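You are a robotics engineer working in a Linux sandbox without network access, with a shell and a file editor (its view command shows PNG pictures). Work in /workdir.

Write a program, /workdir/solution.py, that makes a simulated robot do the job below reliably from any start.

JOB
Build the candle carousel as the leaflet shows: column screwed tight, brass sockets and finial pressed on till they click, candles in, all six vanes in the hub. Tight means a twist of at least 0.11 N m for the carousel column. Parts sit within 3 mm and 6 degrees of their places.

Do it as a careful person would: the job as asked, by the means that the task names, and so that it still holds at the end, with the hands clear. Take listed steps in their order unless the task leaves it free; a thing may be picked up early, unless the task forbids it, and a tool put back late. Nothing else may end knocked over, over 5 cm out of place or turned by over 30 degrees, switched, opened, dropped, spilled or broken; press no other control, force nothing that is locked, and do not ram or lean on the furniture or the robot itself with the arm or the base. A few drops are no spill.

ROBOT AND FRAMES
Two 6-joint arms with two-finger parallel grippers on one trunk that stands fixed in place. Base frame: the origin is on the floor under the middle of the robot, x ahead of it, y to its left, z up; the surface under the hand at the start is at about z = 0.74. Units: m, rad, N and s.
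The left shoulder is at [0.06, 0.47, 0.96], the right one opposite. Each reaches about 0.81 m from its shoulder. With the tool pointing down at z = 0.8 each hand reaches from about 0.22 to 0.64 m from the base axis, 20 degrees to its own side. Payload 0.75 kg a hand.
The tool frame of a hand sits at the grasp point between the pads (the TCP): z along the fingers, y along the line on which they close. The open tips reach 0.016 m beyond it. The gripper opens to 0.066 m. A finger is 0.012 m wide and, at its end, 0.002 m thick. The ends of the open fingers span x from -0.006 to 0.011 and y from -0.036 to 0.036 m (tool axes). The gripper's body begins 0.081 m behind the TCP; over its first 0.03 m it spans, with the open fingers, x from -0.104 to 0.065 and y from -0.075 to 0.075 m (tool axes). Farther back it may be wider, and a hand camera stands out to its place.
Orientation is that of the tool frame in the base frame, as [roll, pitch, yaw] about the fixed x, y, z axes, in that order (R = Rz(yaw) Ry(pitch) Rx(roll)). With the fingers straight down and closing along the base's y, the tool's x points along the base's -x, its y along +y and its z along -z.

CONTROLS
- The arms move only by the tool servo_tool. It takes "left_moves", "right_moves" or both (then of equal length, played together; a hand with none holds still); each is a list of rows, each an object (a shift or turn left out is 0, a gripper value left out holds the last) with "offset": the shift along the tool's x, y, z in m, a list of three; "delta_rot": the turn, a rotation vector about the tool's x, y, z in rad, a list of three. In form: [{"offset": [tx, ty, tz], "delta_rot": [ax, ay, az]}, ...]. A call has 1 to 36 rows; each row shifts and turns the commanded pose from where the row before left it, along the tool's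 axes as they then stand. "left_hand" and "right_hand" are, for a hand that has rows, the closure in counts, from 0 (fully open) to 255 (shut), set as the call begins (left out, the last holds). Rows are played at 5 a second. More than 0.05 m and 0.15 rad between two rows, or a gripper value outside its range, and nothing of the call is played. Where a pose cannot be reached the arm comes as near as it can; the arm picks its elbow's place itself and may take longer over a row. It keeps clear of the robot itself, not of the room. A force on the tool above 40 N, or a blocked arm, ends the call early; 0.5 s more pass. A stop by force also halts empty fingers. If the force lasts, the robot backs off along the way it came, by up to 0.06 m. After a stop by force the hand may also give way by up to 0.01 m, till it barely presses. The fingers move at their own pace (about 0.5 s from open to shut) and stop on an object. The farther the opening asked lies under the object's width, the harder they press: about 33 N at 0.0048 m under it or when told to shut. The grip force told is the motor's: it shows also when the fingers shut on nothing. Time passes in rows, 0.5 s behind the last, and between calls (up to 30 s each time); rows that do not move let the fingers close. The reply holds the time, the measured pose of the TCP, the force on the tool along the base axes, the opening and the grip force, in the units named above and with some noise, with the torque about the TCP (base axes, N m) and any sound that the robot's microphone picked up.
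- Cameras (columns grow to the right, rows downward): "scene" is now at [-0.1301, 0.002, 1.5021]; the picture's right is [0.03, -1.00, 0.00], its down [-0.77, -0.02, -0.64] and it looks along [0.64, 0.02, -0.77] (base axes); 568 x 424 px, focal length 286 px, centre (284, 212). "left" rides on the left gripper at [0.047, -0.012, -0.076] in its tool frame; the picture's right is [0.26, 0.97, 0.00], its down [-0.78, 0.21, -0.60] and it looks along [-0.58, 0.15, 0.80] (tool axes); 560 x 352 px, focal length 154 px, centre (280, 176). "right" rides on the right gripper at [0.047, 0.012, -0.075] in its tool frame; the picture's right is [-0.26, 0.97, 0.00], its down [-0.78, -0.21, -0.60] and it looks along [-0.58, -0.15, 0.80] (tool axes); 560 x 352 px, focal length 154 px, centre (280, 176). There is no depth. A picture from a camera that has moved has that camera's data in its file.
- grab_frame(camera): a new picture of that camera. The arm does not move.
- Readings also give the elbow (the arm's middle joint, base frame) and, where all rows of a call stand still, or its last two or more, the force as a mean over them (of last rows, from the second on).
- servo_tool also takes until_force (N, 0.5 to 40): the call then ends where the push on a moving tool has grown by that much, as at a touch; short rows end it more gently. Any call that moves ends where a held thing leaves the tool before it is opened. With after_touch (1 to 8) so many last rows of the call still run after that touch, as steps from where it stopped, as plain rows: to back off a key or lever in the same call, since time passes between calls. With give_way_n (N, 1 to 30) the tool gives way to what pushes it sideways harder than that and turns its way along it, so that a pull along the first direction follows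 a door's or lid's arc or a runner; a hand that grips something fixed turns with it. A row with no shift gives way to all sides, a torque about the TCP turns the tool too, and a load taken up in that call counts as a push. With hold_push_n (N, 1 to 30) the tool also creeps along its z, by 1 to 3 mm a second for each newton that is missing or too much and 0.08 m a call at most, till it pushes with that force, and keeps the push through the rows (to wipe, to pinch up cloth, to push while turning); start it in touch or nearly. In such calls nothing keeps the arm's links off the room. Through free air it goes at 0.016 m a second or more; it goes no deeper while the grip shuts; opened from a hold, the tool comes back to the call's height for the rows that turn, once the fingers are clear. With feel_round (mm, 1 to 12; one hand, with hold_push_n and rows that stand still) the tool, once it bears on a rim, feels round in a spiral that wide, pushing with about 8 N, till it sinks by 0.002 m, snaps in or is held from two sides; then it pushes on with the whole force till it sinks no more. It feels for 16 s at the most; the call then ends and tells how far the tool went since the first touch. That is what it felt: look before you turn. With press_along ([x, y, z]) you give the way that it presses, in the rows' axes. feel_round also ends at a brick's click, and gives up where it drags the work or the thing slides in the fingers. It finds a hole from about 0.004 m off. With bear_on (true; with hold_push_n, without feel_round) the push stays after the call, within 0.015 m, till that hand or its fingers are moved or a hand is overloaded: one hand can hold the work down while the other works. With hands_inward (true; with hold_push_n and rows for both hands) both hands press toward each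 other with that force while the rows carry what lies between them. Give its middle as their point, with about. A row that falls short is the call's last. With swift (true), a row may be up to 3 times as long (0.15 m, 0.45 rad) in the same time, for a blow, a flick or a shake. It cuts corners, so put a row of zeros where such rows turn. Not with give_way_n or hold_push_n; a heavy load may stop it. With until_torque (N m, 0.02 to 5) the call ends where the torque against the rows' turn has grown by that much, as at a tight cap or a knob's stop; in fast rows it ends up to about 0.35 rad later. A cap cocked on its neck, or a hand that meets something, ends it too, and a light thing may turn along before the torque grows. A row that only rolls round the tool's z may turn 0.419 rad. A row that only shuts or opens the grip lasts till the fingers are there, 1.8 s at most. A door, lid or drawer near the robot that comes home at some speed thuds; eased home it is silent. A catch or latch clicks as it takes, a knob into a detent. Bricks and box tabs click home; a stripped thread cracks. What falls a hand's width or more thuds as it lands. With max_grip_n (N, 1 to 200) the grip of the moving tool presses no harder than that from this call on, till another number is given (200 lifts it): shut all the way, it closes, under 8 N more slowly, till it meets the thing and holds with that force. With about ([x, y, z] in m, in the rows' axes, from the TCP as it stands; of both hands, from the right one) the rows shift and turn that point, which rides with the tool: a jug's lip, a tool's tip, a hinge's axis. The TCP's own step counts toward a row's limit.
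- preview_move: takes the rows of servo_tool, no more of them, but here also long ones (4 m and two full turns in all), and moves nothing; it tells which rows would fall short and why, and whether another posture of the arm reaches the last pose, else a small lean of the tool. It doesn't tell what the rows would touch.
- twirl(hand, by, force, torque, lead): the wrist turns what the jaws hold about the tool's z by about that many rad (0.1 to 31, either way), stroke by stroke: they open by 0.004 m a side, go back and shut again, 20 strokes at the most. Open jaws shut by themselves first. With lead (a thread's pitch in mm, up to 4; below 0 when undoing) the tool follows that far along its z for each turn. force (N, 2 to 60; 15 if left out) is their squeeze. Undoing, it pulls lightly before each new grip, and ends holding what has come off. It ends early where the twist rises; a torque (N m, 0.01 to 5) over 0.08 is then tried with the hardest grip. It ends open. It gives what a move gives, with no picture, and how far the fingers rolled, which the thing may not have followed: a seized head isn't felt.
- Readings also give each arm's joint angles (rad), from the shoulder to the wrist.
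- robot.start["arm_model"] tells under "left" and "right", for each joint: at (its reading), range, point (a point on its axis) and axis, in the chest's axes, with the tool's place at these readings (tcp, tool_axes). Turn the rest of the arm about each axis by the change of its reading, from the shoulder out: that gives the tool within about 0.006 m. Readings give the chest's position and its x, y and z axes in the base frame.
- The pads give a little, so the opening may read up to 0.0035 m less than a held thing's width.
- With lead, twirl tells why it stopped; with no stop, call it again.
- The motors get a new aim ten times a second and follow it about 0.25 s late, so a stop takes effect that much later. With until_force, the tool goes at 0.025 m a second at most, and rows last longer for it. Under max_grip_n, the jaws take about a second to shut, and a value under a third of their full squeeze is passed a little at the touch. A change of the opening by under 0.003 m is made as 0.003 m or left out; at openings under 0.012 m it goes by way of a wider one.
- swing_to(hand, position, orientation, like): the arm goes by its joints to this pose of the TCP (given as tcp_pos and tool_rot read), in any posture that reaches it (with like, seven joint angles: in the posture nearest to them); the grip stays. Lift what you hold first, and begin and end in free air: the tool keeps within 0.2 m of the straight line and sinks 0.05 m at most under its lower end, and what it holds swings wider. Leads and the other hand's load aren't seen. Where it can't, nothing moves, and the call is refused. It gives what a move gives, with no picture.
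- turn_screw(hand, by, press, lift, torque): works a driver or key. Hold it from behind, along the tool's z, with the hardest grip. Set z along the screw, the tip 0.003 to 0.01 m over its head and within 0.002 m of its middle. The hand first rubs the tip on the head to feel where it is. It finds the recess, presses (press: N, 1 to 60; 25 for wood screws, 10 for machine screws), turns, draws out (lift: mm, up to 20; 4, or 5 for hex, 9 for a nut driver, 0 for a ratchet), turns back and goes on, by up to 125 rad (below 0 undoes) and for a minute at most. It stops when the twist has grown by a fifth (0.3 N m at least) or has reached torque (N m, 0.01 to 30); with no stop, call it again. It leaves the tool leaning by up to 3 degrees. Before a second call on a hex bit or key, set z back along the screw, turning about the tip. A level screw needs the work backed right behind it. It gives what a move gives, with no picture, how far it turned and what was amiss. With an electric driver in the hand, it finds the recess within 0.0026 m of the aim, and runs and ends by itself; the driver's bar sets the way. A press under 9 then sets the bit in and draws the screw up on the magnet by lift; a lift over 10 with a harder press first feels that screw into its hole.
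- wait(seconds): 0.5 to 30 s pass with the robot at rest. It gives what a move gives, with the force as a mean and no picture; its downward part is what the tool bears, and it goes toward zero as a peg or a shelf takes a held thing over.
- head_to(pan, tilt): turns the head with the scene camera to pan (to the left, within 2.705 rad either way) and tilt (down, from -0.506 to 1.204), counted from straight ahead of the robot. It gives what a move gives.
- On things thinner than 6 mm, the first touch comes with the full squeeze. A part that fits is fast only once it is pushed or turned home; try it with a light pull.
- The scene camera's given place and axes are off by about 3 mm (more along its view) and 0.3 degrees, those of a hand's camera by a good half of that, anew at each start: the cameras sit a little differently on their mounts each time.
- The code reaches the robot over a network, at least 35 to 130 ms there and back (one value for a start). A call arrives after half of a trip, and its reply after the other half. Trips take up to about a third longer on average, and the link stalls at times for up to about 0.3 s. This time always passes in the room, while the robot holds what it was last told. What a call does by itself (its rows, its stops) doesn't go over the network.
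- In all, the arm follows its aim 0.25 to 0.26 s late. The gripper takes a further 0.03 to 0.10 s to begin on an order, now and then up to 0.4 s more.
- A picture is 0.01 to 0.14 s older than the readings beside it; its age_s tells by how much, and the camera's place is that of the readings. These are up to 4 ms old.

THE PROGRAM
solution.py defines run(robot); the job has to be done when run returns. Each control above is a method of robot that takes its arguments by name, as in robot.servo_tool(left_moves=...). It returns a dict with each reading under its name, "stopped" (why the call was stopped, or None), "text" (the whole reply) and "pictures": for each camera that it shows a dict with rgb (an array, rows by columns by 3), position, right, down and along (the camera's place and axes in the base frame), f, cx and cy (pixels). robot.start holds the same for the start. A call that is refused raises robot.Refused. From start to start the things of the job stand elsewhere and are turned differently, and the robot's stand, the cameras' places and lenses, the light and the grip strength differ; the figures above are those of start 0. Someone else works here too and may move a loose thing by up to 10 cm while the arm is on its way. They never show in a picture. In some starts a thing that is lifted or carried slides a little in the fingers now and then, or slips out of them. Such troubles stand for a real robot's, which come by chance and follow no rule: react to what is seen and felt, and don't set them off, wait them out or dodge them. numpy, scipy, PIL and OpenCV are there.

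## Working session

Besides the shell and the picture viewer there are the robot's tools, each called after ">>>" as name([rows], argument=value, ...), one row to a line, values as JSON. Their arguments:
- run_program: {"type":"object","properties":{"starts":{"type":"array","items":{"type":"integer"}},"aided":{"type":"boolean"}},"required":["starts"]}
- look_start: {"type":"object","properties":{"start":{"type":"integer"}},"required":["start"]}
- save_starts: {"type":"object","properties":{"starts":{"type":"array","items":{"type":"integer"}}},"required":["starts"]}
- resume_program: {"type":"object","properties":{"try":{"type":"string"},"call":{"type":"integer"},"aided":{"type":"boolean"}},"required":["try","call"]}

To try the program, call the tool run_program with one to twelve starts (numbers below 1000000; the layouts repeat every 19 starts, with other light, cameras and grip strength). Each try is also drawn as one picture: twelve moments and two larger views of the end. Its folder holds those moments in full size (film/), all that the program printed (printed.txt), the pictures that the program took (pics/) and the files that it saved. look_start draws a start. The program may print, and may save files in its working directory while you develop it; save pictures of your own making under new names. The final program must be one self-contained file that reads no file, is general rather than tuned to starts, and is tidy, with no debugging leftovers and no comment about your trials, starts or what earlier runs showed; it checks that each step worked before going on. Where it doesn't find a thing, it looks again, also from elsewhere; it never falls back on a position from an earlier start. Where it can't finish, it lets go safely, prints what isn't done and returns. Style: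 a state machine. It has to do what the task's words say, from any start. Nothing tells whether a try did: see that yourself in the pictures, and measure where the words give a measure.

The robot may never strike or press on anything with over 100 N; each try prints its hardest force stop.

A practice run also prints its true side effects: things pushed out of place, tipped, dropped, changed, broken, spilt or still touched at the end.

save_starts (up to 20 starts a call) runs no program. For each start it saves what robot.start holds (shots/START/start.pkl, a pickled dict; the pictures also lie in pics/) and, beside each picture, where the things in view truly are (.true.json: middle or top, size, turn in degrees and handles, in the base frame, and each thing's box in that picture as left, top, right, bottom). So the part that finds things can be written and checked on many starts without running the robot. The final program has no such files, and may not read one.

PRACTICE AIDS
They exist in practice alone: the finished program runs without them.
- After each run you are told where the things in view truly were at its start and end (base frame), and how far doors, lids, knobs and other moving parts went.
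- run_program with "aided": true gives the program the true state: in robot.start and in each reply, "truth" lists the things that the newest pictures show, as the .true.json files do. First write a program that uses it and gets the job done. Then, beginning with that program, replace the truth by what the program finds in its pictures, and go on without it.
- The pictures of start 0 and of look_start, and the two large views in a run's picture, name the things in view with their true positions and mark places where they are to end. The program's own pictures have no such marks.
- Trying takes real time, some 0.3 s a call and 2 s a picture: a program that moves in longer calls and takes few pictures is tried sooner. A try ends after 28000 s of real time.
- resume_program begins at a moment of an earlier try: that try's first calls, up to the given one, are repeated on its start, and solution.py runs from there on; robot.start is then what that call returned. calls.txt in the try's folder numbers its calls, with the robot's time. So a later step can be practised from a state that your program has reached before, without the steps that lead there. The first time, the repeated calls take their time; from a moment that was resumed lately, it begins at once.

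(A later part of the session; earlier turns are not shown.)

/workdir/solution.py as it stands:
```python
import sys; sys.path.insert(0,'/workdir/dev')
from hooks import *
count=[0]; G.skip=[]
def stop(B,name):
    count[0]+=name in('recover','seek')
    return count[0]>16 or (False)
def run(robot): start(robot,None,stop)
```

```bash
cd /workdir/dev; cat m6_arm.py; cat hooks.py
```

```text
# -------------------------------------------------------------------- arms

class Trouble(Exception):
    """A step did not go as it was meant to."""


class Arm:
    """Moves one arm in true joint angles, allowing for reading errors and the joints' play."""

    STIFFNESS = np.array([43.0, 265.0, 227.0, 60.0, 60.0, 10.0])
    SCATTER = np.array([0.7, 3.0, 4.0, 2.0, 2.5, 2.0]) / 1000
    PLAY = np.array([[-2.3, -24.4, -13.5, -2.3, -3, -2], [2.3, -0.8, -1.5, 2.3, 3, 2]]) / 1000
    JOINT_SETS = np.array(list(itertools.product((0, 1), repeat=6)))

    def __init__(self, robot, hand, rig, gripper):
        self.robot, self.hand, self.rig, self.gripper = robot, hand, rig, gripper
        self.chain = rig.chain[hand]
        self.heading, self.lag, self.heard = np.zeros(6), np.zeros(6), ''
        self.depths, self.sample, self.load, self.pace = {}, robot.start['pictures'][hand], None, 1.0
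        self.note(robot.start)
        self.aim, self.goal = read_pose(robot.start, hand), self.q

    def note(self, reply):
        self.reply = reply
        self.heard += ''.join(word for word in ('snap', 'click') if word in reply.get('text', ''))
        self.readings = read_joints(reply, self.hand)
        self.opening = reply[self.hand + '_gripper_width']
        self.force = np.array(reply.get(self.hand + '_mean force', reply[self.hand + '_ft_force']))
        return reply

    @property
    def T(self):
        return self.chain.correction(self.readings) @ read_pose(self.reply, self.hand)

    @property
    def q(self):
        rough = self.readings + self.chain.offsets(self.readings)
        fine = self.chain.inverse_near(self.T, rough)
        return fine if np.all(abs(fine - rough) < 0.01) else rough

    @property
    def play(self):
        """The least and the most that the joints' aims can differ from them while they stay at rest."""
        return self.PLAY - np.outer([0.028, 0.006], np.eye(6)[1]) * max(np.sin(self.goal[1] + 0.2), 0)

    @property
    def empty(self):
        return self.opening < 0.004

    @property
    def seat(self):
        return self.chain.seat @ pose(self.chain.error[6:9], self.chain.error[9:12])

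    def lens(self, picture=None):
        """A view of this hand's camera that knows what the fingers now hide."""
        view = View(self.hand, picture or self.sample, self.readings, round(self.opening / 5e-4) * 5e-4)
        if view.opening not in self.depths:
            self.depths = dict(list(self.depths.items())[-5:])
            self.depths[view.opening] = self.gripper.finger_depths(view, self.seat)
        view.near = self.depths[view.opening]
        return view

    def look(self):
        view = self.lens(self.robot.grab_frame(camera=self.hand)['pictures'][self.hand])
        view.T, view.hiders = self.rig.true_camera(view), [(self.load[0], self.T @ self.load[1])] if self.load else []
        return view

    def rows(self, aims):
        """Rows that take the commanded pose through these true joint angles."""
        if not np.all(self.chain.allowed(aims, -0.05)):
            raise Trouble('a pose is out of reach')
        rows = []
        for T in self.chain.forward(aims - self.chain.offsets(aims)):
            start = self.aim
            count = int(max(norm(T[:3, 3] - start[:3, 3]) / 0.048, norm(rotvec(T @ inv(start))) / 0.147)) + 1
            for k in range(count):
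                step = inv(self.aim) @ blend(start, T, (k + 1) / count)
                offset, spin = step[:3, 3].round(4), rotvec(step).round(3)
                self.aim = self.aim @ pose(offset, spin)
                rows.append({'offset': offset.tolist(), 'delta_rot': spin.tolist()})
        return rows

    def send(self, rows, opening=None, **options):
        if opening is not None:
            options[self.hand + '_hand'] = int(np.clip(np.interp(opening, [0, 0.0015, 0.066], [255, 252, 0]), 0, 255))
        for first in range(0, len(rows), 36):
            self.note(self.robot.servo_tool(**{self.hand + '_moves': rows[first:first + 36]}, **options))
            if self.reply['stopped']:
                self.aim, self.goal = read_pose(self.reply, self.hand), self.q
                raise Trouble(self.reply['stopped'])
        return self.reply

    def rest(self, count=1, **options):
        return self.send([{'offset': [0, 0, 0]}] * count, **options)

    def follow(self, path, trim=0.0, rest=0, **options):
        """Run along true joint angles through free air, leading each joint by its play."""
        aims = []
        for q in path:
            self.heading, self.goal = np.where(abs(q - self.goal) > 0.0015, np.sign(q - self.goal), self.heading), q
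            self.lag = self.play.mean(0) + 0.45 * self.heading * np.ptp(self.play, axis=0) + trim
            aims.append(q + self.lag)
        return self.send(self.rows(np.array(aims)) + [{'offset': [0, 0, 0]}] * rest, **options)

    def line(self, A, B, step=0.02):
        """True joint angles along the straight way between two poses."""
        count = int(max(norm(B[:3, 3] - A[:3, 3]) / step, norm(rotvec(B @ inv(A))) / 0.12)) + 1
        return self.chain.inverse(np.array([blend(A, B, (k + 1) / count) for k in range(count)]))

    def sweep(self, a, b):
        """True joint angles along the straight way between two postures."""
        fine = a + np.linspace(0, 1, 41)[:, None] * (b - a)
        T = self.chain.forward(fine)
        cost = np.maximum(norm(np.diff(T[:, :3, 3], axis=0)) / 0.04, norm(rotvec(T[1:] @ inv(T[:-1]))) / 0.135)
        cost = np.r_[0, np.cumsum(np.maximum(cost, abs(b - a).max() / 40 / 0.16) + 1e-9)] / (self.pace if self.load else 1)
        count = int(cost[-1]) + 1
        return a + np.interp(np.arange(1, count + 1) / count * cost[-1], cost, np.linspace(0, 1, 41))[:, None] * (b - a)

    def glide(self, T, step=0.02, **options):
        return self.follow(self.line(self.chain.forward(self.goal), T, step), **options)

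    def ease(self, *poses):
        """Glide from pose to pose, making up each time for what was missed the time before."""
        self.anchor()
        trim = 0.0
        for T in poses:
            self.glide(T, 0.012, trim=trim, rest=2)
            trim = trim + 0.8 * np.clip(self.goal - self.q, -0.02, 0.02)

    def rates(self, point):
        """How a point of the tool frame moves and turns with each joint (6 x 6)."""
        T, moved = self.chain.forward(self.q), self.chain.forward(self.q + 1e-6 * np.eye(6))
        return np.c_[apply(moved, point) - apply(T, point), rotvec(moved @ inv(T))].T / 1e-6

    def nudge(self, change, lead=0.0, rest=2):
        """Change some joints a little; the others get aims in the middle of their play, which holds them."""
        before, heading = self.q, np.sign(change)
        self.lag = self.play.mean(0) + 0.5 * heading * np.ptp(self.play, axis=0)
        aim = before + change + self.lag + lead
        self.send(self.rows(aim[None]) + [{'offset': [0, 0, 0]}] * rest)
        self.goal, self.heading = self.q, heading
        return self.q - before

    def settle(self, T, point=Gripper.TIP, within=(0.0004, 0.0012, 0.015), tries=14):
        """Bring a point of the tool frame onto its mark at T, within (across, up, turn)."""
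        weight, leads = 1 / np.repeat(within, (2, 1, 3)), np.zeros((3, 6))
        for attempt in range(tries + 1):
            miss = np.r_[apply(T, point) - apply(self.T, point), rotvec(T @ inv(self.T))] * weight
            if max(norm(miss[:2]), abs(miss[2]), norm(miss[3:])) < 1 + 0.1 * attempt:
                break
            if norm(self.force) > 20:
                raise Trouble('the hand has met something')
            if attempt == tries:
                break
            if attempt % 5 == 4:
                self.anchor()
            J = self.rates(point) * weight[:, None] * self.SCATTER
            options = J * self.JOINT_SETS[:, None]
            across = np.swapaxes(options, 1, 2)
            changes = np.linalg.solve(across @ options + 0.003 * np.eye(6), (across @ miss)[..., None])[..., 0]
            cost = norm(changes @ J.T - miss) ** 2 + 0.003 * norm(changes) ** 2 + 0.3 * self.JOINT_SETS @ np.sum(J * J, 0)
            change = (changes * self.JOINT_SETS)[1 + cost[1:].argmin()] * self.SCATTER
            ways = np.sign(change).astype(int), np.arange(6)
            short = change - self.nudge(change, leads[ways])
            leads[ways] += 0.3 * (change != 0) * np.clip(short, -3 * self.SCATTER, 3 * self.SCATTER)
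        return miss / weight

    def sink(self, point, level, first=0.0025):
        """Lower a point of the tool frame by the shoulder alone, to a level or till it is held up. Gives its place."""
        aim = height = apply(self.T, point)[2]
        steps = itertools.chain([first], itertools.repeat(0.0025))
        while height > level + 0.0005 and height - aim < 0.003:
            aim = max(min(aim, height) - next(steps), level - 0.0031)
            self.nudge(np.eye(6)[1] * (aim - height) / self.rates(point)[2, 1])
            height = apply(self.T, point)[2]
        return apply(self.T, point)

    def lift(self, point, level):
        """Raise a point of the tool frame to a level by the shoulder alone."""
        for extra in (0.0005, 0.0015, 0.003, 0.005):
            short = level - apply(self.T, point)[2]
            if short > 0.0005:
                self.nudge(np.eye(6)[1] * (short + extra) / self.rates(point)[2, 1])

    def steer(self, aim, steps, rest):
        """Take the joints' aims evenly from where they are to new ones."""
        before = self.chain.inverse_near(self.aim, self.readings)
        before = before + self.chain.offsets(before)
        self.send(self.rows(np.linspace(before, aim, steps + 1)[1:]) + [{'offset': [0, 0, 0]}] * rest)

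    def bear(self, T, force=(0, 0, 0), point=Gripper.TIP, steps=2, rest=1):
        """Go on to T with the lag that the joints now have, bearing on a point with a force."""
        q = self.chain.inverse(T)
        rates = (apply(self.chain.forward(q + 1e-5 * np.eye(6)), point) - apply(T, point)) / 1e-5
        self.steer(q + self.lag + rates @ np.asarray(force, float) / self.STIFFNESS, steps, rest)
        self.goal = q

    def press(self, axis, most):
        """Press down harder and harder, keeping the fingertips over a point: up to a force, or less after a click."""
        T = self.T
        for force in (5, 10, 15, 20, 24, 28, 31, 34, 37, 40):
            drift = apply(self.T, Gripper.TIP) - axis
            T = shift(*(-0.6 * drift[:2]), self.T[2, 3] - T[2, 3]) @ T
            self.bear(T, -force * EZ, rest=2)
            log('press', force, mm(apply(self.T, Gripper.TIP) - axis), self.force, mm(self.opening), deg(angle_between(self.T[:3, 2], -EZ)), self.heard)  #dev
            if max(norm(self.force), 0.76 * force) > (0.7 * most if self.heard else most):
                break
        self.nudge(np.zeros(6), rest=1)

    def roll(self, T, force):
        """Turn the wrist on to a pose while bearing down with a force."""
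        q = self.chain.inverse(T)
        aim = q + self.play.mean(0)
        aim[1] = q[1] + self.play[1, 1] - force * self.rates(np.zeros(3))[2, 1] / self.STIFFNESS[1]
        self.steer(aim, 4, 2)
        self.goal = self.q

    def resync(self):
        """Start afresh from where the arm is."""
        self.goal = self.q
        q = self.q + self.play.mean(0)
        self.aim = self.chain.forward(q - self.chain.offsets(q))
        self.anchor()

    def anchor(self):
        """Set the commanded pose outright, since a long chain of relative rows lets it wander."""
        with contextlib.suppress(self.robot.Refused):
            self.note(self.robot.swing_to(hand=self.hand, position=self.aim[:3, 3].tolist(),
                                          orientation=Rotation.from_matrix(self.aim[:3, :3]).as_euler('xyz').tolist(),
                                          like=np.insert(self.readings, 2, 0).tolist()))
"""dev hooks, injected into lib"""
import pickle, time, os, sys, io
import numpy as np, cv2
import lib
from lib import *
from sheet import sheet
exec(open('/workdir/dev/rec.py').read().replace("if extra: print(","if extra: log("))
class G: robot=None; f=None; t0=time.time(); quiet=False; stop=None; pics=True; echo=False; skip=()
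def log(*a):
    if G.f is None: G.f=open('log.txt','a')
    line=f"{getattr(G.robot,'n',0)} "+' '.join(str(x) for x in a).replace('np.float64','').replace('  ',' ').replace('[ ','[')
    G.f.write(line+'\n'); G.f.flush()
    if G.echo: print(line)
def change(A,B,shape):
    if not shape.order: B=alike(B,A,0)
    return f"d{mm(B[:3,3]-A[:3,3])} r{deg(rotvec(B@inv(A)))}"
def draw(view,items,scale=3,centre=None,size=60):
    c=view.project(apply(items[0][1],items[0][0].middle) if centre is None else centre)[0]
    M=np.array([[scale,0,scale*(size-c[0])],[0,scale,scale*(size-c[1])]],float)
    im=cv2.warpAffine(view.rgb,M,(int(2*size*scale),)*2,flags=cv2.INTER_CUBIC)
    for k,(sh,T) in list(enumerate(items))[::-1]:
        X,px,*_=seen_edges(sh,T,view,[],most=200)
        for p in px@M[:,:2].T+M[:,2]: cv2.circle(im,tuple(np.rint(p*16).astype(int)),8,[(0,255,255),(255,0,255),(0,255,0),(80,80,255)][k%4],-1,cv2.LINE_AA,4)
    return im
def note(tag,views,items):
    if not G.pics or not views: return
    os.makedirs('n',exist_ok=True); ims=[]
    for v in views[:4]:
        sh,T=items[0]; c=apply(T,sh.middle); size=float(np.clip(1.25*sh.radius*v.f/max(norm(c-v.eye),.03),40,170)); ims.append(draw(v,items,150/size,c,size))
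    sheet(ims,4 if len(ims)>3 else len(ims),f"n/{G.robot.n:04d}_{tag}.jpg")
def describe(B):
    if not B.leg: return 'NONE'
    if B.leg.rough: L=B.leg; W=B.part.T@L.grip; return f"ROUGH {L.hand} {L.cost:.1f} @{mm(apply(inv(B.bench.mat.T),B.part.middle)[:2])} open {mm(L.opening)} lean {deg(angle_between(W[:3,2],-EZ))} y {L.grip[:3,1].round(2)}"
    steps,poses,costs=B.planner.steps; g=B.planner.grips[B.part.kind]; o=[]
    for p,k,c,s in steps:
        W=poses[p]@g.poses[c,s]
        o.append(f"{'LR'[k]}{deg(angle_between(W[:3,2],-EZ)):.0f}"+('' if p==1 else f"@{mm(apply(inv(B.bench.mat.T),poses[p][:3,3])[:2]).round().astype(int)}t{deg(angle_between(poses[p][:3,2],EZ)):.0f}")+f"({costs[p,k,c,s]:.1f})")
    return f"{B.leg.cost:.1f} w{mm(B.leg.width)} "+' '.join(o)
class Pk(pickle.Pickler):
    def persistent_id(s,o):
        if isinstance(o,Shape): return ('shape',[k for k,v in SHAPES.items() if v is o][0])
        if o is G.robot and o is not None: return ('robot',)
        if isinstance(o,Gripper): return ('gripper',)
        if isinstance(o,Planner): return ('planner',)
def dump(B,state,path):
    keep=[(a.depths,) for a in B.body.arms.values()]
    for a in B.body.arms.values(): a.depths={}
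    for v in getattr(B,'views',[]): v.cache={}
    with open(path,'wb') as f: Pk(f).dump((B,state,G.robot.n))
    for a,k in zip(B.body.arms.values(),keep): a.depths=k[0]
def restore(path,robot):
    g=Gripper()
    class Un(pickle.Unpickler):
        def persistent_load(s,i): return SHAPES[i[1]] if i[0]=='shape' else {'robot':robot,'gripper':g,'planner':None}[i[0]]
    B,state,n=Un(open(path,'rb')).load(); [a.__dict__.setdefault('pace',1.0) for a in B.body.arms.values()]; B.planner=Planner(B.body.rig,g,B.rng); B.bench.__dict__.setdefault('begun',set()); [B.__dict__.setdefault(k,v) for k,v in dict(doubt=False,moved=set(),misses=[],unseen=np.zeros(3),jams=0,seated={s:True for s in B.bench.built}).items()]
    if robot is not None: robot.n=n
    G.robot=robot
    return B,state
def checkpoint(B,state):
    name=state.__name__; log('==',name,B.part.kind if B.part else '',f'{time.time()-G.t0:.0f}s')
    if name in('choose','mount','screw','inspect','recover') and G.pics: os.makedirs('s',exist_ok=True); dump(B,name,f's/{G.robot.n:04d}_{name}.pkl')
    if name=='choose' and B.sited and int(os.getcwd().split('start')[-1].split('/')[0] if 'start' in os.getcwd() else -1) in G.skip:
        be=B.bench; be.parts=[p for p in be.parts if p.kind not in('socket','candle')]
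    if G.stop and G.stop(B,name): raise Stop()
class Stop(Exception): pass
def truth(thing):
    L=[t for t in getattr(G.robot,'truth',None) or [] if thing.kind in t['name'].split()[-1]]
    if not L: return ''
    t=min(L,key=lambda t:norm(np.array(t['centre'])-thing.middle))
    return f"TRUE d{mm(np.array(t['centre'])-thing.middle)} tilt {t['tilt']}/{deg(angle_between(thing.T[:3,2],EZ)):.0f}"+(f" yaw {t['yaw']:.0f}/{deg(np.arctan2(thing.T[1,0],thing.T[0,0])):.0f}" if thing.shape.order else '')
for k in ('truth','log','note','change','describe','checkpoint','mm','deg'): setattr(lib,k,globals()[k])
def start(robot,path=None,stop=None):
    G.robot=robot=Recorder(robot,1 if path else 0); G.stop=stop
    try:
        if path: B,state=restore('/workdir/runs/'+path,robot); B.run(getattr(B,state))
        else: Builder(robot).run()
    except Stop: print('stopped at',robot.n)
    print('calls',robot.n,f'{time.time()-G.t0:.0f}s cpu {time.process_time():.0f}s')
```

```bash
cd /workdir/dev; cp final.py ../solution.py
```

```text
(no output)
```

>>> run_program(starts=[46,47,49,50,52,53])

```text
start 46: the program ran to its end; ended at 2311 s after 1570 calls; force stops 0; side effects: none; picture: runs/046_start46/film.png
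truly, at the start (base frame, m): carousel foot middle [0.559, 0.143, 0.766], turned -90.0 degrees; chime candle middle [0.396, -0.186, 0.79], turned -90.0 degrees; chime candle middle [0.466, -0.186, 0.79], turned -90.0 degrees; chime candle middle [0.536, -0.187, 0.79], turned -90.0 degrees; chime candle middle [0.606, -0.187, 0.79], turned -90.0 degrees; fan hub middle [0.401, -0.003, 0.761], turned -65.0 degrees; fan vane middle [0.349, 0.491, 0.751], turned 43.0 degrees; fan vane middle [0.42, 0.389, 0.764], turned 0.0 degrees; fan vane middle [0.31, 0.251, 0.746], turned -97.0 degrees; fan vane middle [0.576, 0.463, 0.764], turned 0.0 degrees; fan vane middle [0.575, 0.388, 0.764], turned 0.0 degrees; fan vane middle [0.575, 0.313, 0.764], turned 0.0 degrees; carousel column middle [0.549, -0.348, 0.754], turned -81.0 degrees; candle socket middle [0.512, -0.017, 0.763], turned -48.0 degrees; candle socket middle [0.605, -0.148, 0.763], turned 99.0 degrees; candle socket middle [0.4, -0.297, 0.753], turned 122.0 degrees
truly, at the end (base frame, m): carousel foot middle [0.429, 0.154, 0.766], turned 170.0 degrees; chime candle middle [0.479, 0.189, 0.819], turned 85.0 degrees; chime candle middle [0.378, 0.118, 0.819], turned -64.0 degrees; chime candle middle [0.393, 0.205, 0.819], turned 174.0 degrees; fan hub middle [0.428, 0.154, 0.919], turned 52.0 degrees; fan vane middle [0.404, 0.215, 0.928], turned 112.0 degrees; fan vane middle [0.387, 0.102, 0.928], turned -128.0 degrees; fan vane middle [0.453, 0.092, 0.928], turned -68.0 degrees; fan vane middle [0.363, 0.163, 0.928], turned 172.0 degrees; fan vane middle [0.469, 0.206, 0.928], turned 52.0 degrees; fan vane middle [0.494, 0.144, 0.928], turned -8.0 degrees; carousel column middle [0.429, 0.154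, 0.86], turned 36.0 degrees; candle socket middle [0.464, 0.103, 0.781], turned 4.0 degrees; candle socket middle [0.393, 0.204, 0.782], turned -31.0 degrees; candle socket middle [0.378, 0.118, 0.782], turned -121.0 degrees; candle socket middle [0.479, 0.19, 0.782], turned 26.0 degrees
mount: stopped in row 11 (left hand): the held thing left the tool; the commanded pose is now the measured one
The carousel is built.

start 47: the program ran to its end; ended at 2070 s after 1400 calls; force stops 0; side effects: none; picture: runs/046_start47/film.png
truly, at the start (base frame, m): carousel foot middle [0.503, -0.07, 0.766], turned -90.0 degrees; chime candle middle [0.343, -0.4, 0.79], turned -90.0 degrees; chime candle middle [0.413, -0.4, 0.79], turned -90.0 degrees; chime candle middle [0.483, -0.4, 0.79], turned -90.0 degrees; chime candle middle [0.553, -0.4, 0.79], turned -90.0 degrees; fan hub middle [0.28, -0.343, 0.759], turned -72.0 degrees; fan vane middle [0.363, 0.25, 0.764], turned 0.0 degrees; fan vane middle [0.363, 0.175, 0.764], turned 0.0 degrees; fan vane middle [0.404, 0.378, 0.746], turned 143.0 degrees; fan vane middle [0.518, 0.25, 0.764], turned 0.0 degrees; fan vane middle [0.518, 0.175, 0.764], turned 0.0 degrees; fan vane middle [0.518, 0.1, 0.764], turned 0.0 degrees; carousel column middle [0.642, -0.408, 0.754], turned -36.0 degrees; candle socket middle [0.276, -0.24, 0.754], turned 92.0 degrees; candle socket middle [0.324, -0.178, 0.763], turned 37.0 degrees; candle socket middle [0.481, -0.495, 0.753], turned 152.0 degrees
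truly, at the end (base frame, m): carousel foot middle [0.461, -0.171, 0.766], turned -165.0 degrees; chime candle middle [0.431, -0.225, 0.819], turned -11.0 degrees; chime candle middle [0.492, -0.117, 0.819], turned -48.0 degrees; chime candle middle [0.407, -0.141, 0.819], turned -45.0 degrees; fan hub middle [0.462, -0.171, 0.919], turned 10.0 degrees; fan vane middle [0.439, -0.233, 0.928], turned -110.0 degrees; fan vane middle [0.504, -0.222, 0.928], turned -50.0 degrees; fan vane middle [0.396, -0.183, 0.928], turned -170.0 degrees; fan vane middle [0.419, -0.12, 0.928], turned 130.0 degrees; fan vane middle [0.485, -0.109, 0.928], turned 70.0 degrees; fan vane middle [0.527, -0.16, 0.928], turned 10.0 degrees; carousel column middle [0.461, -0.171, 0.86], turned -1.0 degrees; candle socket middle [0.407, -0.14, 0.781], turned 23.0 degrees; candle socket middle [0.492, -0.117, 0.781], turned 39.0 degrees; candle socket middle [0.431, -0.225, 0.781], turned -18.0 degrees; brass finial middle [0.461, -0.171, 0.955], turned 13.0 degrees
The carousel is built.

start 49: the program ran to its end; ended at 1937 s after 1352 calls; force stops 0; side effects: none; picture: runs/046_start49/film.png
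truly, at the start (base frame, m): carousel foot middle [0.496, -0.012, 0.766], turned -89.0 degrees; chime candle middle [0.342, -0.345, 0.79], turned -89.0 degrees; chime candle middle [0.412, -0.343, 0.79], turned -89.0 degrees; chime candle middle [0.482, -0.342, 0.79], turned -89.0 degrees; chime candle middle [0.552, -0.341, 0.79], turned -89.0 degrees; fan hub middle [0.344, -0.085, 0.761], turned -56.0 degrees; fan vane middle [0.345, 0.388, 0.751], turned -153.0 degrees; fan vane middle [0.352, 0.231, 0.764], turned 1.0 degrees; fan vane middle [0.272, 0.038, 0.75], turned -88.0 degrees; fan vane middle [0.506, 0.308, 0.764], turned 1.0 degrees; fan vane middle [0.507, 0.233, 0.764], turned 1.0 degrees; fan vane middle [0.508, 0.158, 0.764], turned 1.0 degrees; carousel column middle [0.359, 0.083, 0.764], turned -159.0 degrees; candle socket middle [0.36, -0.179, 0.763], turned -110.0 degrees; candle socket middle [0.3, -0.307, 0.763], turned 66.0 degrees; candle socket middle [0.63, -0.397, 0.753], turned -84.0 degrees
truly, at the end (base frame, m): carousel foot middle [0.451, -0.202, 0.766], turned 154.0 degrees; chime candle middle [0.392, -0.222, 0.819], turned 163.0 degrees; chime candle middle [0.431, -0.144, 0.819], turned -5.0 degrees; chime candle middle [0.509, -0.182, 0.819], turned -167.0 degrees; chime candle middle [0.471, -0.261, 0.819], turned -150.0 degrees; fan hub middle [0.451, -0.202, 0.919], turned -65.0 degrees; fan vane middle [0.413, -0.256, 0.928], turned -125.0 degrees; fan vane middle [0.479, -0.262, 0.928], turned -65.0 degrees; fan vane middle [0.489, -0.148, 0.928], turned 55.0 degrees; fan vane middle [0.385, -0.196, 0.928], turned 175.0 degrees; fan vane middle [0.423, -0.142, 0.928], turned 115.0 degrees; fan vane middle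 [0.517, -0.208, 0.928], turned -5.0 degrees; carousel column middle [0.451, -0.202, 0.86], turned -38.0 degrees; candle socket middle [0.431, -0.143, 0.781], turned 32.0 degrees; candle socket middle [0.392, -0.222, 0.781], turned 91.0 degrees; candle socket middle [0.51, -0.182, 0.781], turned -121.0 degrees
The carousel is built.

start 50: the program ran to its end; ended at 1636 s after 1052 calls; force stops 0; side effects: none; picture: runs/046_start50/film.png
truly, at the start (base frame, m): carousel foot middle [0.553, 0.03, 0.766], turned -90.0 degrees; chime candle middle [0.393, -0.3, 0.79], turned -90.0 degrees; chime candle middle [0.463, -0.3, 0.79], turned -90.0 degrees; chime candle middle [0.533, -0.3, 0.79], turned -90.0 degrees; chime candle middle [0.603, -0.3, 0.79], turned -90.0 degrees; fan hub middle [0.477, -0.386, 0.75], turned -151.0 degrees; fan vane middle [0.32, 0.337, 0.747], turned 87.0 degrees; fan vane middle [0.342, 0.057, 0.753], turned -67.0 degrees; fan vane middle [0.323, 0.194, 0.751], turned 67.0 degrees; fan vane middle [0.568, 0.35, 0.764], turned 0.0 degrees; fan vane middle [0.568, 0.275, 0.764], turned 0.0 degrees; fan vane middle [0.568, 0.2, 0.764], turned 0.0 degrees; carousel column middle [0.646, -0.098, 0.764], turned 142.0 degrees; candle socket middle [0.308, -0.178, 0.753], turned 88.0 degrees; candle socket middle [0.463, -0.15, 0.763], turned 47.0 degrees; candle socket middle [0.373, -0.125, 0.763], turned 177.0 degrees
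truly, at the end (base frame, m): carousel foot middle [0.452, -0.156, 0.766], turned 116.0 degrees; chime candle middle [0.393, -0.3, 0.79], turned -90.0 degrees; chime candle middle [0.463, -0.3, 0.79], turned -90.0 degrees; chime candle middle [0.533, -0.3, 0.79], turned -90.0 degrees; chime candle middle [0.603, -0.3, 0.79], turned -90.0 degrees; fan hub middle [0.477, -0.386, 0.75], turned -151.0 degrees; fan vane middle [0.32, 0.337, 0.746], turned 87.0 degrees; fan vane middle [0.342, 0.057, 0.753], turned -67.0 degrees; fan vane middle [0.323, 0.194, 0.751], turned 67.0 degrees; fan vane middle [0.568, 0.35, 0.764], turned 0.0 degrees; fan vane middle [0.568, 0.275, 0.764], turned 0.0 degrees; fan vane middle [0.568, 0.2, 0.764], turned 0.0 degrees; carousel column middle [0.452, -0.156, 0.86], turned 16.0 degrees; candle socket middle [0.393, -0.136, 0.781], turned 22.0 degrees; candle socket middle [0.472, -0.097, 0.782], turned 173.0 degrees; candle socket middle [0.436, 0.358, 0.764], turned -75.0 degrees
grasp: the fingers did not close on the socket as meant
Not done or not sure: socket, candle, candle, candle, candle, hub, vane, vane, vane, vane, vane, vane, finial

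start 52: the program ran to its end; ended at 2288 s after 1498 calls; force stops 0; side effects: none; picture: runs/046_start52/film.png
truly, at the start (base frame, m): carousel foot middle [0.503, 0.08, 0.766], turned -90.0 degrees; chime candle middle [0.343, -0.25, 0.79], turned -90.0 degrees; chime candle middle [0.413, -0.25, 0.79], turned -90.0 degrees; chime candle middle [0.483, -0.25, 0.79], turned -90.0 degrees; chime candle middle [0.553, -0.25, 0.79], turned -90.0 degrees; fan hub middle [0.653, -0.253, 0.75], turned -118.0 degrees; fan vane middle [0.397, 0.447, 0.753], turned -140.0 degrees; fan vane middle [0.363, 0.325, 0.764], turned 0.0 degrees; fan vane middle [0.308, 0.203, 0.753], turned -38.0 degrees; fan vane middle [0.518, 0.4, 0.764], turned 0.0 degrees; fan vane middle [0.518, 0.325, 0.764], turned 0.0 degrees; fan vane middle [0.518, 0.25, 0.764], turned 0.0 degrees; carousel column middle [0.484, -0.136, 0.764], turned 51.0 degrees; candle socket middle [0.276, -0.048, 0.755], turned 92.0 degrees; candle socket middle [0.349, -0.286, 0.763], turned -80.0 degrees; candle socket middle [0.567, -0.346, 0.753], turned -21.0 degrees
truly, at the end (base frame, m): carousel foot middle [0.413, -0.105, 0.766], turned 96.0 degrees; chime candle middle [0.461, -0.145, 0.819], turned -169.0 degrees; chime candle middle [0.451, -0.057, 0.819], turned -85.0 degrees; chime candle middle [0.364, -0.067, 0.819], turned 41.0 degrees; chime candle middle [0.374, -0.154, 0.819], turned 84.0 degrees; fan hub middle [0.413, -0.105, 0.919], turned -85.0 degrees; fan vane middle [0.358, -0.143, 0.928], turned -145.0 degrees; fan vane middle [0.473, -0.133, 0.928], turned -25.0 degrees; fan vane middle [0.467, -0.068, 0.928], turned 35.0 degrees; fan vane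 middle [0.418, -0.171, 0.928], turned -85.0 degrees; fan vane middle [0.353, -0.077, 0.928], turned 155.0 degrees; fan vane middle [0.407, -0.039, 0.928], turned 95.0 degrees; carousel column middle [0.413, -0.105, 0.86], turned 40.0 degrees; candle socket middle [0.461, -0.144, 0.781], turned 91.0 degrees; candle socket middle [0.364, -0.067, 0.781], turned 100.0 degrees; candle socket middle [0.374, -0.154, 0.781], turned 152.0 degrees
The carousel is built.

start 53: the program ran to its end; ended at 2410 s after 1611 calls; force stops 0; side effects: none; picture: runs/046_start53/film.png
truly, at the start (base frame, m): carousel foot middle [0.503, 0.18, 0.766], turned -90.0 degrees; chime candle middle [0.343, -0.15, 0.79], turned -90.0 degrees; chime candle middle [0.413, -0.15, 0.79], turned -90.0 degrees; chime candle middle [0.483, -0.15, 0.79], turned -90.0 degrees; chime candle middle [0.553, -0.15, 0.79], turned -90.0 degrees; fan hub middle [0.296, -0.171, 0.761], turned 1.0 degrees; fan vane middle [0.394, 0.637, 0.746], turned -77.0 degrees; fan vane middle [0.363, 0.425, 0.764], turned 0.0 degrees; fan vane middle [0.313, 0.269, 0.753], turned -23.0 degrees; fan vane middle [0.518, 0.5, 0.764], turned 0.0 degrees; fan vane middle [0.518, 0.425, 0.764], turned 0.0 degrees; fan vane middle [0.518, 0.35, 0.764], turned 0.0 degrees; carousel column middle [0.376, -0.228, 0.753], turned -93.0 degrees; candle socket middle [0.602, 0.018, 0.763], turned 125.0 degrees; candle socket middle [0.507, 0.026, 0.763], turned -51.0 degrees; candle socket middle [0.445, -0.011, 0.763], turned 20.0 degrees
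truly, at the end (base frame, m): carousel foot middle [0.434, 0.159, 0.766], turned -173.0 degrees; chime candle middle [0.472, 0.208, 0.819], turned 69.0 degrees; chime candle middle [0.482, 0.122, 0.819], turned -11.0 degrees; chime candle middle [0.395, 0.111, 0.819], turned -117.0 degrees; chime candle middle [0.385, 0.197, 0.819], turned -176.0 degrees; fan hub middle [0.433, 0.159, 0.919], turned 33.0 degrees; fan vane middle [0.374, 0.189, 0.928], turned 153.0 degrees; fan vane middle [0.489, 0.195, 0.928], turned 33.0 degrees; fan vane middle [0.492, 0.129, 0.928], turned -27.0 degrees; fan vane middle [0.43, 0.225, 0.928], turned 93.0 degrees; fan vane middle [0.378, 0.123, 0.928], turned -147.0 degrees; fan vane middle [0.437, 0.093, 0.928], turned -87.0 degrees; carousel column middle [0.434, 0.159, 0.86], turned 120.0 degrees; candle socket middle [0.472, 0.208, 0.781], turned -104.0 degrees; candle socket middle [0.395, 0.11, 0.781], turned 14.0 degrees; candle socket middle [0.385, 0.197, 0.781], turned 60.0 degrees
lift: stopped in row 6 (left hand): the held thing left the tool; the commanded pose is now the measured one
set_down: stopped in row 4 (left hand): the held thing left the tool; the commanded pose is now the measured one
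lift: stopped in row 7 (right hand): the held thing left the tool; the commanded pose is now the measured one
The carousel is built.
```

View /workdir/runs/046_start50/film.png

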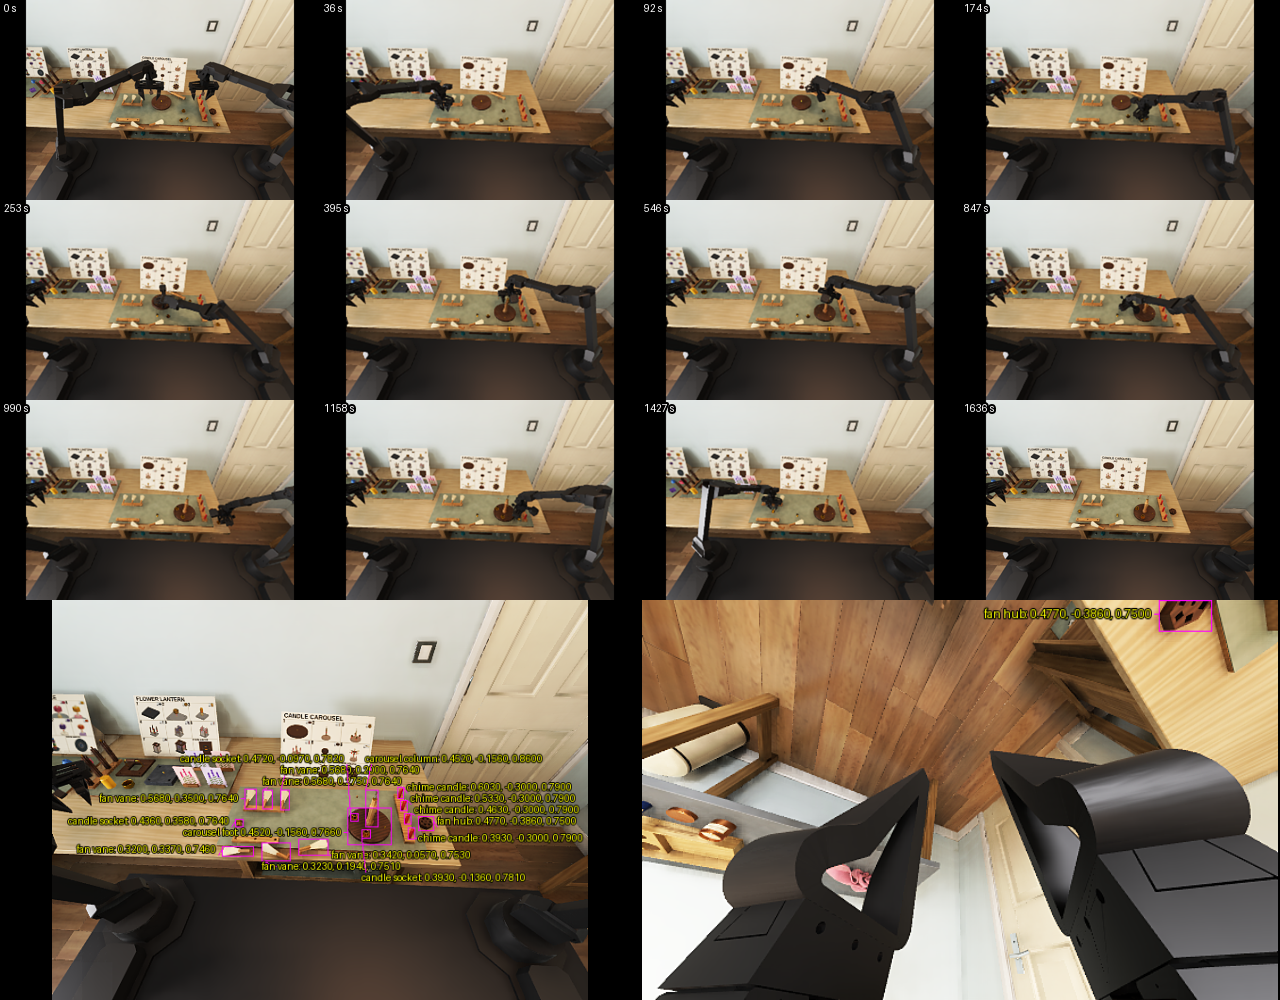

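```bash
cd /workdir; ls runs/046_start50; ls runs/046_start50/pics | wc -l; tail -150 runs/046_start50/calls.txt | cut -c1-150 | awk 'NR%3==0'
```

```text
calls.txt
film
film.png
pics
printed.txt
solution.py
476
905 1435.6 s grab_frame
908 1439.2 s servo_tool
911 1442.5 s servo_tool
914 1449.7 s servo_tool
917 1451.2 s grab_frame
920 1456.5 s servo_tool
923 1459.9 s servo_tool
926 1462.3 s servo_tool
929 1467.3 s servo_tool
932 1469.8 s grab_frame
935 1473.4 s servo_tool
938 1476.9 s servo_tool
941 1481.0 s servo_tool
944 1487.4 s servo_tool
947 1489.0 s grab_frame
950 1494.8 s servo_tool
953 1497.5 s servo_tool
956 1502.4 s servo_tool
959 1505.3 s grab_frame
962 1508.8 s servo_tool
965 1512.4 s servo_tool
968 1516.1 s servo_tool
971 1522.6 s grab_frame
974 1526.2 s servo_tool
977 1529.9 s swing_to
980 1532.5 s grab_frame
983 1537.5 s servo_tool
986 1542.1 s grab_frame
989 1545.6 s servo_tool
992 1549.2 s servo_tool
995 1553.3 s servo_tool
998 1560.3 s servo_tool
1001 1561.8 s grab_frame
1004 1567.0 s servo_tool
1007 1569.1 s grab_frame
1010 1574.4 s servo_tool
1013 1577.1 s servo_tool
1016 1580.9 s grab_frame
1019 1586.4 s swing_to
1022 1590.2 s servo_tool
1025 1593.9 s servo_tool
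1028 1600.8 s grab_frame
1031 1604.2 s servo_tool
1034 1608.7 s swing_to
1037 1611.3 s grab_frame
1040 1616.3 s servo_tool
1043 1619.1 s grab_frame
1046 1622.7 s servo_tool
1049 1626.0 s servo_tool
1052 1635.7 s servo_tool
```

```bash
cd /workdir; ls runs/046_start50/pics | head -12; ls runs/046_start50/film; cat dev/ma_bench.py dev/m4_world.py
```

```text
000_left.json
000_left.png
000_right.json
000_right.png
000_scene.json
000_scene.png
006_scene.json
006_scene.png
010_left.json
010_left.png
012_left.json
012_left.png
00_0s.png
01_36s.png
02_92s.png
03_174s.png
04_253s.png
05_395s.png
06_546s.png
07_847s.png
08_990s.png
09_1158s.png
10_1427s.png
11_1636s.png

# ------------------------------------------------------ the things in view

FAMILIES = (('hub',), ('candle',), ('vane',), ('column',), ('socket', 'finial'))
UPRIGHT = (0.004, 0.004, 0.001, 0.003, 0.003, 0.1)


class Bench:
    """What is known of the things on the table, and the looking that keeps it so."""

    def __init__(self, body, rng):
        self.body, self.rng, self.palette = body, rng, Palette()
        self.mat, self.fixtures, self.loose = None, [], []
        self.parts = carousel(np.eye(4))
        self.foot, self.built, self.begun = self.parts[0], self.parts[:1], set()

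    def things(self, without=None):
        return [thing for thing in self.fixtures + self.built + self.loose if thing is not without]

    def space(self, without=None):
        return Space(self.body.gripper, self.mat, self.things(without))

    def around(self, thing, riders=()):
        """The shapes and poses of the other things near one."""
        return [(other.shape, other.T) for other in self.things(thing) if other not in riders
                and other.shape.depth_outside(apply(inv(other.T), thing.middle)) < thing.shape.radius + 0.1]

    def free_slots(self):
        return [part for part in self.parts if part not in self.built]

    def missing(self):
        """The kinds of the parts whose whereabouts are not known."""
        kinds = collections.Counter(part.kind for part in self.parts)
        kinds.subtract(thing.kind for thing in self.built + self.loose)
        return list(kinds.elements())

    def look_over(self, space, centre, half, count):
        """Pictures by both hands of a stretch of the table, given in the mat's frame."""
        low, high = np.maximum(centre - half, (-0.21, -0.48)), np.minimum(centre + half, (0.26, 0.58))
        spots = box(*(np.arange(a, b + 0.001, 0.03) for a, b in zip(low, high)), (0,))
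        views = []
        for arm in sorted(self.body.arms.values(), key=lambda arm: arm is not self.body.busy):
            own = spots[spots[:, 1] * arm.chain.side < 0.12]
            if len(own) > 0.3 * len(spots):
                postures = lookouts(arm, space, apply(self.mat.T, own), count, self.rng, self.mat.T[2, 3] + 0.12)
                views += self.body.look_from(arm, postures, space)
        return views

    def survey(self):
        """Find the mat, calibrate the arms on pictures of it, and find what stands and lies there."""
        body, level = self.body, TABLE_HEIGHT + MAT_THICKNESS
        scene = View('scene', body.robot.grab_frame(camera='scene')['pictures']['scene'])
        mat = self.mat = Thing('mat', self.find_mat(scene, level))
        pixels = np.stack(np.meshgrid(*map(np.arange, scene.near.shape[::-1])), -1)
        scene.near[apply(inv(mat.T), scene.on_level(pixels, TABLE_HEIGHT))[..., 0] < -0.23] = 0
        racks = Thing('racks', np.eye(4), mat)
        self.fixtures = [racks, Thing('other kit', np.eye(4), mat), Thing('trunk', np.eye(4))]
        likely = [Thing('leaflet', shift(0.16, y, -MAT_THICKNESS), mat) for y in (-0.15, 0.15)] \
            + [Thing('candle', T, mat) for T in RACK_PLACES['candle']]
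        views = self.look_over(Space(body.gripper, mat, self.fixtures + likely), np.zeros(2), 1.0, 14)
        body.rig.calibrate([scene] + views)
        mat.place = levelled(refine(mat.shape, mat.T, views, reach=(12, 9, 7, 5, 4, 3, 2), spread=(0.02, 0.05)).T, level)
        self.palette.balance([scene] + views, mat.T)
        self.find_foot(views)
        polish(body.rig, [scene] + views, [[mat, racks], [self.foot]])
        for arm in body.arms.values():
            arm.goal = arm.q
        guess = mat.T @ shift(0.23, 0, -MAT_THICKNESS)
        fit = find_level(self.palette, [scene] + views, SHAPES['leaflet'], guess, (0.1, 0.35), 0.3, self.rng)
        self.fixtures.append(Thing('leaflet', fit.T))
        self.search(views, np.zeros(2), 1.0)

    def find_mat(self, scene, level):
        """The mat's pose. Its colour is taken from one stretch ahead of the robot after another."""
        fits = []
        for x, y in ((0.44, 0.0), (0.52, 0.1), (0.48, -0.12)):
            T = shift(x, y, level)
            for reach in ((0.15, 0.3), (0.06, 0.15)):
                self.palette.balance([scene], T)
                T = find_level(self.palette, [scene], SHAPES['mat'], T, reach, 0.15, self.rng).T
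            fits.append(self.fit_mat(T, [scene], (3, 2, 1.5)))
        return max(fits, key=lambda fit: fit.score).T

    @staticmethod
    def fit_mat(T, views, reach):
        return refine(SHAPES['mat'], T, views, (), [(SHAPES['racks'], np.eye(4))], reach, (0.02, 0.02, 1e-4, 1e-4, 1e-4, 0.05))

    def find_foot(self, views):
        fit = find_level(self.palette, views, self.foot.shape, self.mat.T, (0.2, 0.35), 0, self.rng)
        T = turn_to_pins(self.palette, views, fit.T)
        self.foot.place = levelled(alike(T, self.foot.T, 4), self.mat.T[2, 3])

    def searcher(self, views, centre, half, without=None):
        low, high = np.maximum(centre - half, (-0.24, -0.6)), np.minimum(centre + half, (0.29, 0.58))
        corners = apply(self.mat.T, box(*zip(low, high), (-0.009, 0.051)))
        return Search(self.palette, views, self.mat, self.things(without), corners.min(0), corners.max(0), self.rng)

    def search(self, views, centre, half):
        """Look for the missing parts within a stretch of the table."""
        search = self.searcher(views, centre, half)
        for family in FAMILIES:
            kinds = [kind for kind in self.missing() if kind in family]
            if kinds:
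                seeds = [(kinds[0], self.mat.T @ T) for T in RACK_PLACES.get(kinds[0], ())]
                fits = search.find(kinds, seeds)
                for fit in fits:
                    self.enter(Thing(fit.kind, fit.T))
                log('found', [(fit.kind, round(fit.worth, 2)) for fit in fits], 'of', len(kinds))  #dev

    def enter(self, thing):
        """List a part that has been found: as built if it stands in a slot, else as loose."""
        slot = next((slot for slot in self.parts if slot.kind == thing.kind and norm(slot.middle - thing.middle) < 0.007
                     and angle_between(slot.T[:3, 2], thing.T[:3, 2]) < 0.3), None)
        if slot is None:
            self.loose.append(thing)
        while slot and slot not in self.built:
            self.built.append(slot)
            slot = slot.host

    def seek(self, place, half, count):
        """Take new pictures around a place, and look in them for the missing parts."""
        centre = apply(inv(self.mat.T), place)[:2]
        views = self.look_over(self.space(), centre, half, count)
        self.refit_mat(views)
        self.search(views, centre, half + 0.05)

    def refit_mat(self, views):
        """Follow the mat, with all that lies on it, if it has been shifted."""
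        fit = self.fit_mat(self.mat.T, views, (16, 12, 9, 6, 4, 3, 2, 1.5))
        if fit.score < 0.45:
            far = find_level(self.palette, views, self.mat.shape, self.mat.T, (0.08, 0.08), 0.15, self.rng)
            fit = max(fit, self.fit_mat(far.T, views, (9, 6, 4, 3, 2, 1.5)), key=lambda other: other.score + 0.04 * (other is fit))
        log('mat', round(fit.score, 2), round(fit.seen), change(self.mat.T, fit.T, self.foot.shape))  #dev
        T = levelled(fit.T, self.mat.T[2, 3])
        if fit.score > 0.33 and norm(apply(T, self.mat.shape.corners) - apply(self.mat.T, self.mat.shape.corners)).max() > 0.004:
            for thing in self.loose + [self.foot]:
                if np.all(abs(apply(inv(self.mat.T), thing.middle)[:2]) < MAT_HALF):
                    thing.place = T @ inv(self.mat.T) @ thing.T
            self.mat.place = T

    def refit(self, thing, views):
        """Bring a loose part's pose up to date from close pictures; false if they do not show it there."""
        if thing is self.foot:
            return self.refit_built(thing, views)
        search = self.searcher(views, apply(inv(self.mat.T), thing.middle)[:2], thing.shape.radius + 0.035, thing)
        fits = [search.fit(thing.kind, thing.T[None], ())]
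        if fits[0].worth < 1.3 or thing.shape.radius < 0.03:
            fits += [search.fit(thing.kind, search.guesses(thing.shape, cells, [1000, 700, 500, 500]))
                     for cells in itertools.islice(search.leads(thing.shape), 1)]
        fit = max(fits, key=lambda fit: fit.worth + 0.02 * (fit is fits[0]))
        log('refit', thing.kind, [round(f.worth, 2) for f in fits], change(thing.T, fit.T, thing.shape))  #dev
        note('refit', views, [(thing.shape, fit.T)])  #dev
        if fit.worth < credible(thing.shape):
            return False
        thing.place = alike(fit.T, thing.T, thing.shape.order)
        return True

    def fit_built(self, part, views, guesses=None):
        """The best fit for a part of the carousel from some guesses; by default, from where it should be."""
        sockets = [other for other in self.built if other.host is part and other.kind == 'socket']
        others, riders = self.around(part, sockets), [(socket.shape, socket.place) for socket in sockets]
        return max((refine(part.shape, T, views, others, riders, (5, 4, 3, 2, 1.5, 1.2), UPRIGHT)
                    for T in ([part.T] if guesses is None else guesses)), key=lambda fit: fit.score * min(fit.seen, 60))

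    def shows(self, slot, views):
        """Whether pictures show a part in a slot. Where they leave doubt, what was thought before holds."""
        fit = self.fit_built(slot, views)
        log('audit', slot.kind, slot in self.built, round(fit.score, 2), round(fit.seen), change(slot.T, fit.T, slot.shape), truth(slot))  #dev
        if slot in self.built:
            return fit.score > 0.27 or fit.seen < 30
        return fit.score > 0.42 and fit.seen > 30 and norm(fit.T[:3, 3] - slot.T[:3, 3]) < 0.004

    def refit_built(self, part, views):
        """Bring the carousel's pose up to date from close pictures of one of its parts.
        False if they do not show the part, or if it may have turned from one slot to the next."""
        self.foot.place = levelled(self.foot.T, self.mat.T[2, 3])
        guesses = part.T @ turn(2, {'hub': np.linspace(-0.45, 0.45, 7), 'foot': [0, -0.1, 0.1]}.get(part.kind, [0]))
        fit = self.fit_built(part, views, guesses)
        if fit.score < 0.5:
            fit = self.fit_built(part, views, [fit.T, *np.vstack(shift(ring(0.006, 0, 6))[:, None] @ guesses)])
        log('built', part.kind, round(fit.score, 2), round(fit.seen), change(part.T, fit.T, part.shape), truth(Thing(part.kind, fit.T)))  #dev
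        note('built', views, [(part.shape, fit.T)])  #dev
        if fit.score < 0.35 or fit.seen < 15:
            return False
        spin = spin_toward(part.T, fit.T) if part.shape.order else 0.0
        self.foot.place = shift(fit.T[:3, 3] - part.T[:3, 3]) @ self.foot.T
        part.place = part.place @ turn(2, spin)
        return abs(spin) < 0.3 or not any(other.host is part for other in self.built)

    def follow_spin(self, hub, view):
        """Bring the hub's turn up to date from one close picture."""
        fit = self.fit_built(hub, [view], hub.T @ turn(2, [0, -0.1, 0.1]))
        log('spin', round(fit.score, 2), round(fit.seen), change(hub.T, fit.T, hub.shape), truth(Thing('hub', fit.T)))  #dev
        if fit.score > 0.4 and fit.seen > 20:
            hub.place = hub.place @ turn(2, spin_toward(hub.T, fit.T))

    def align(self, slot, views):
        """Turn the hub so that slots like this one line up with a vane that is seen on it."""
        host = slot.host
        axis = [(part.shape, part.T) for part in self.built if part.kind in ('column', 'hub')]
        fit = max((refine(slot.shape, T, views, axis, reach=(6, 4, 2.5, 1.5), spread=UPRIGHT)
                   for T in host.T @ turn(2, np.arange(48) * np.pi / 24) @ slot.place), key=lambda fit: fit.score * min(fit.seen, 60))
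        seen, due = (np.arctan2(*apply(inv(host.T) @ T, slot.shape.middle)[1::-1]) for T in (fit.T, slot.T))
        log('align', slot.kind, round(fit.score, 2), round(fit.seen), deg(wrap(seen - due, 2 * np.pi / host.shape.order)))  #dev
        if fit.score > 0.38:
            host.place = host.place @ turn(2, wrap(seen - due, 2 * np.pi / host.shape.order))

    def refind_carousel(self):
        """Look for the carousel anew, with the turn of its foot and its hub, and see what is on it."""
        space, centre = self.space(), self.foot.middle
        arm = self.body.busy or min(self.body.arms.values(), key=lambda arm: norm(arm.chain.shoulder - centre))
        targets = np.vstack([centre + ring(0.1, 0, 8)] + [part.middle for part in self.built])
        self.audit(self.body.look_from(arm, lookouts(arm, space, targets, 6, self.rng, centre[2] + 0.1, 0.028), space))

    def audit(self, views):
        self.refit_mat(views)
        before = self.foot.T
        self.find_foot(views)
        fit = self.fit_built(self.foot, views, [before, *self.foot.T @ turn(2, np.linspace(-0.27, 0.27, 7))])
        self.foot.place = levelled(fit.T, self.mat.T[2, 3])
        log('built', 'foot', round(fit.score, 2), round(fit.seen), change(before, fit.T, self.foot.shape), truth(self.foot))  #dev
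        self.begun |= {part.kind for part in self.built + self.free_slots()[:1]}
        slots = [slot for slot in self.parts[1:] if slot.kind in self.begun]
        for slot in {slot.kind: slot for slot in slots}.values():
            if slot.kind == 'hub':
                self.refit_built(slot, views)
            elif slot.kind == 'vane':
                self.align(slot, views)
        there = [self.foot]
        for slot in reversed(slots):
            if slot in there or self.shows(slot, views):
                there += [slot, slot.host]
        self.built = [part for part in self.parts if part in there]
        note('audit', views, [(part.shape, part.T) for part in self.built])  #dev

# --------------------------------------------------------------- clearance

def slabs(*layers):
    return np.vstack([box(xs, ys, (z,)) for z, xs, ys in layers])


class Gripper:
    """The right hand's bulk in its tool frame; a finger is given from its tip's inner face outward."""

    TIP = np.array([0.003, 0.0, 0.016])
    WIDEST = 0.066
    FINGER = slabs((16, (-2.5, 8.5), (0, 1.8)), (-50, (-25, 26), (7, 10)), (-33, (-16, 17), (28,)),
                   (-44, (-21, 17), (35,)), (-58, (-27, 17), (35,)), (-78, (-27, 20), (9, 31))) / 1000
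    BODY = [p / 1000 for p in (
        box((-26, 24), (-77, 77), (-102, -77)),
        slabs((-70, (40, 58), (-6, 28)), (-82, (20, 66), (-6, 28)), (-100, (20, 62), (-6, 28))),
        slabs((-94, (-102, -92), (-25, 25)), (-120, (-113, -40), (-25, 25)), (-140, (-80, -40), (-25, 25))),
        box((-42, 20), (-27, 27), (-135, -86)), lathe((43, -135), (43, -225), count=12))]
    FOREARM = 0.04

    def __init__(self):
        self.finger, self.body = Field([self.FINGER], 0.001, 0.04), Field(self.BODY, 0.003, 0.04)
        self.finger_planes = planes_of(self.FINGER)
        self.bulk = np.vstack(self.BODY + [self.BODY[1] * [1, -1, 1]])

    def fingers(self, opening):
        return [(self.FINGER + [0, opening / 2, 0]) * [1, side, 1] for side in (-1, 1)]

    def finger_gap(self, local, opening):
        return self.finger(np.stack([local[..., 0], abs(local[..., 1]) - opening / 2, local[..., 2]], -1))

    def finger_depths(self, view, seat):
        """For each pixel of a hand camera, the depth at which a finger hides what lies beyond."""
        height, width = view.rgb.shape[:2]
        pixels = np.stack(np.meshgrid(np.arange(0.5, width, 2), np.arange(0.5, height, 2)), -1)
        rays = np.dstack([(pixels - view.centre) / view.f, np.ones(pixels.shape[:2])]) @ seat[:3, :3].T
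        depth = np.full(pixels.shape[:2], np.inf, np.float32)
        for side in (-1, 1):
            mirror = np.array([1, side, 1])
            enter, leave = ray_spans(self.finger_planes, seat[:3, 3] * mirror - [0, view.opening / 2, 0], rays * mirror)
            depth = np.where((enter < leave) & (leave > 0), np.minimum(depth, enter), depth)
        depth[-12:] = 0
        return cv2.resize(ndimage.minimum_filter(depth, 3).astype(np.float32), (width, height), interpolation=cv2.INTER_NEAREST)
```

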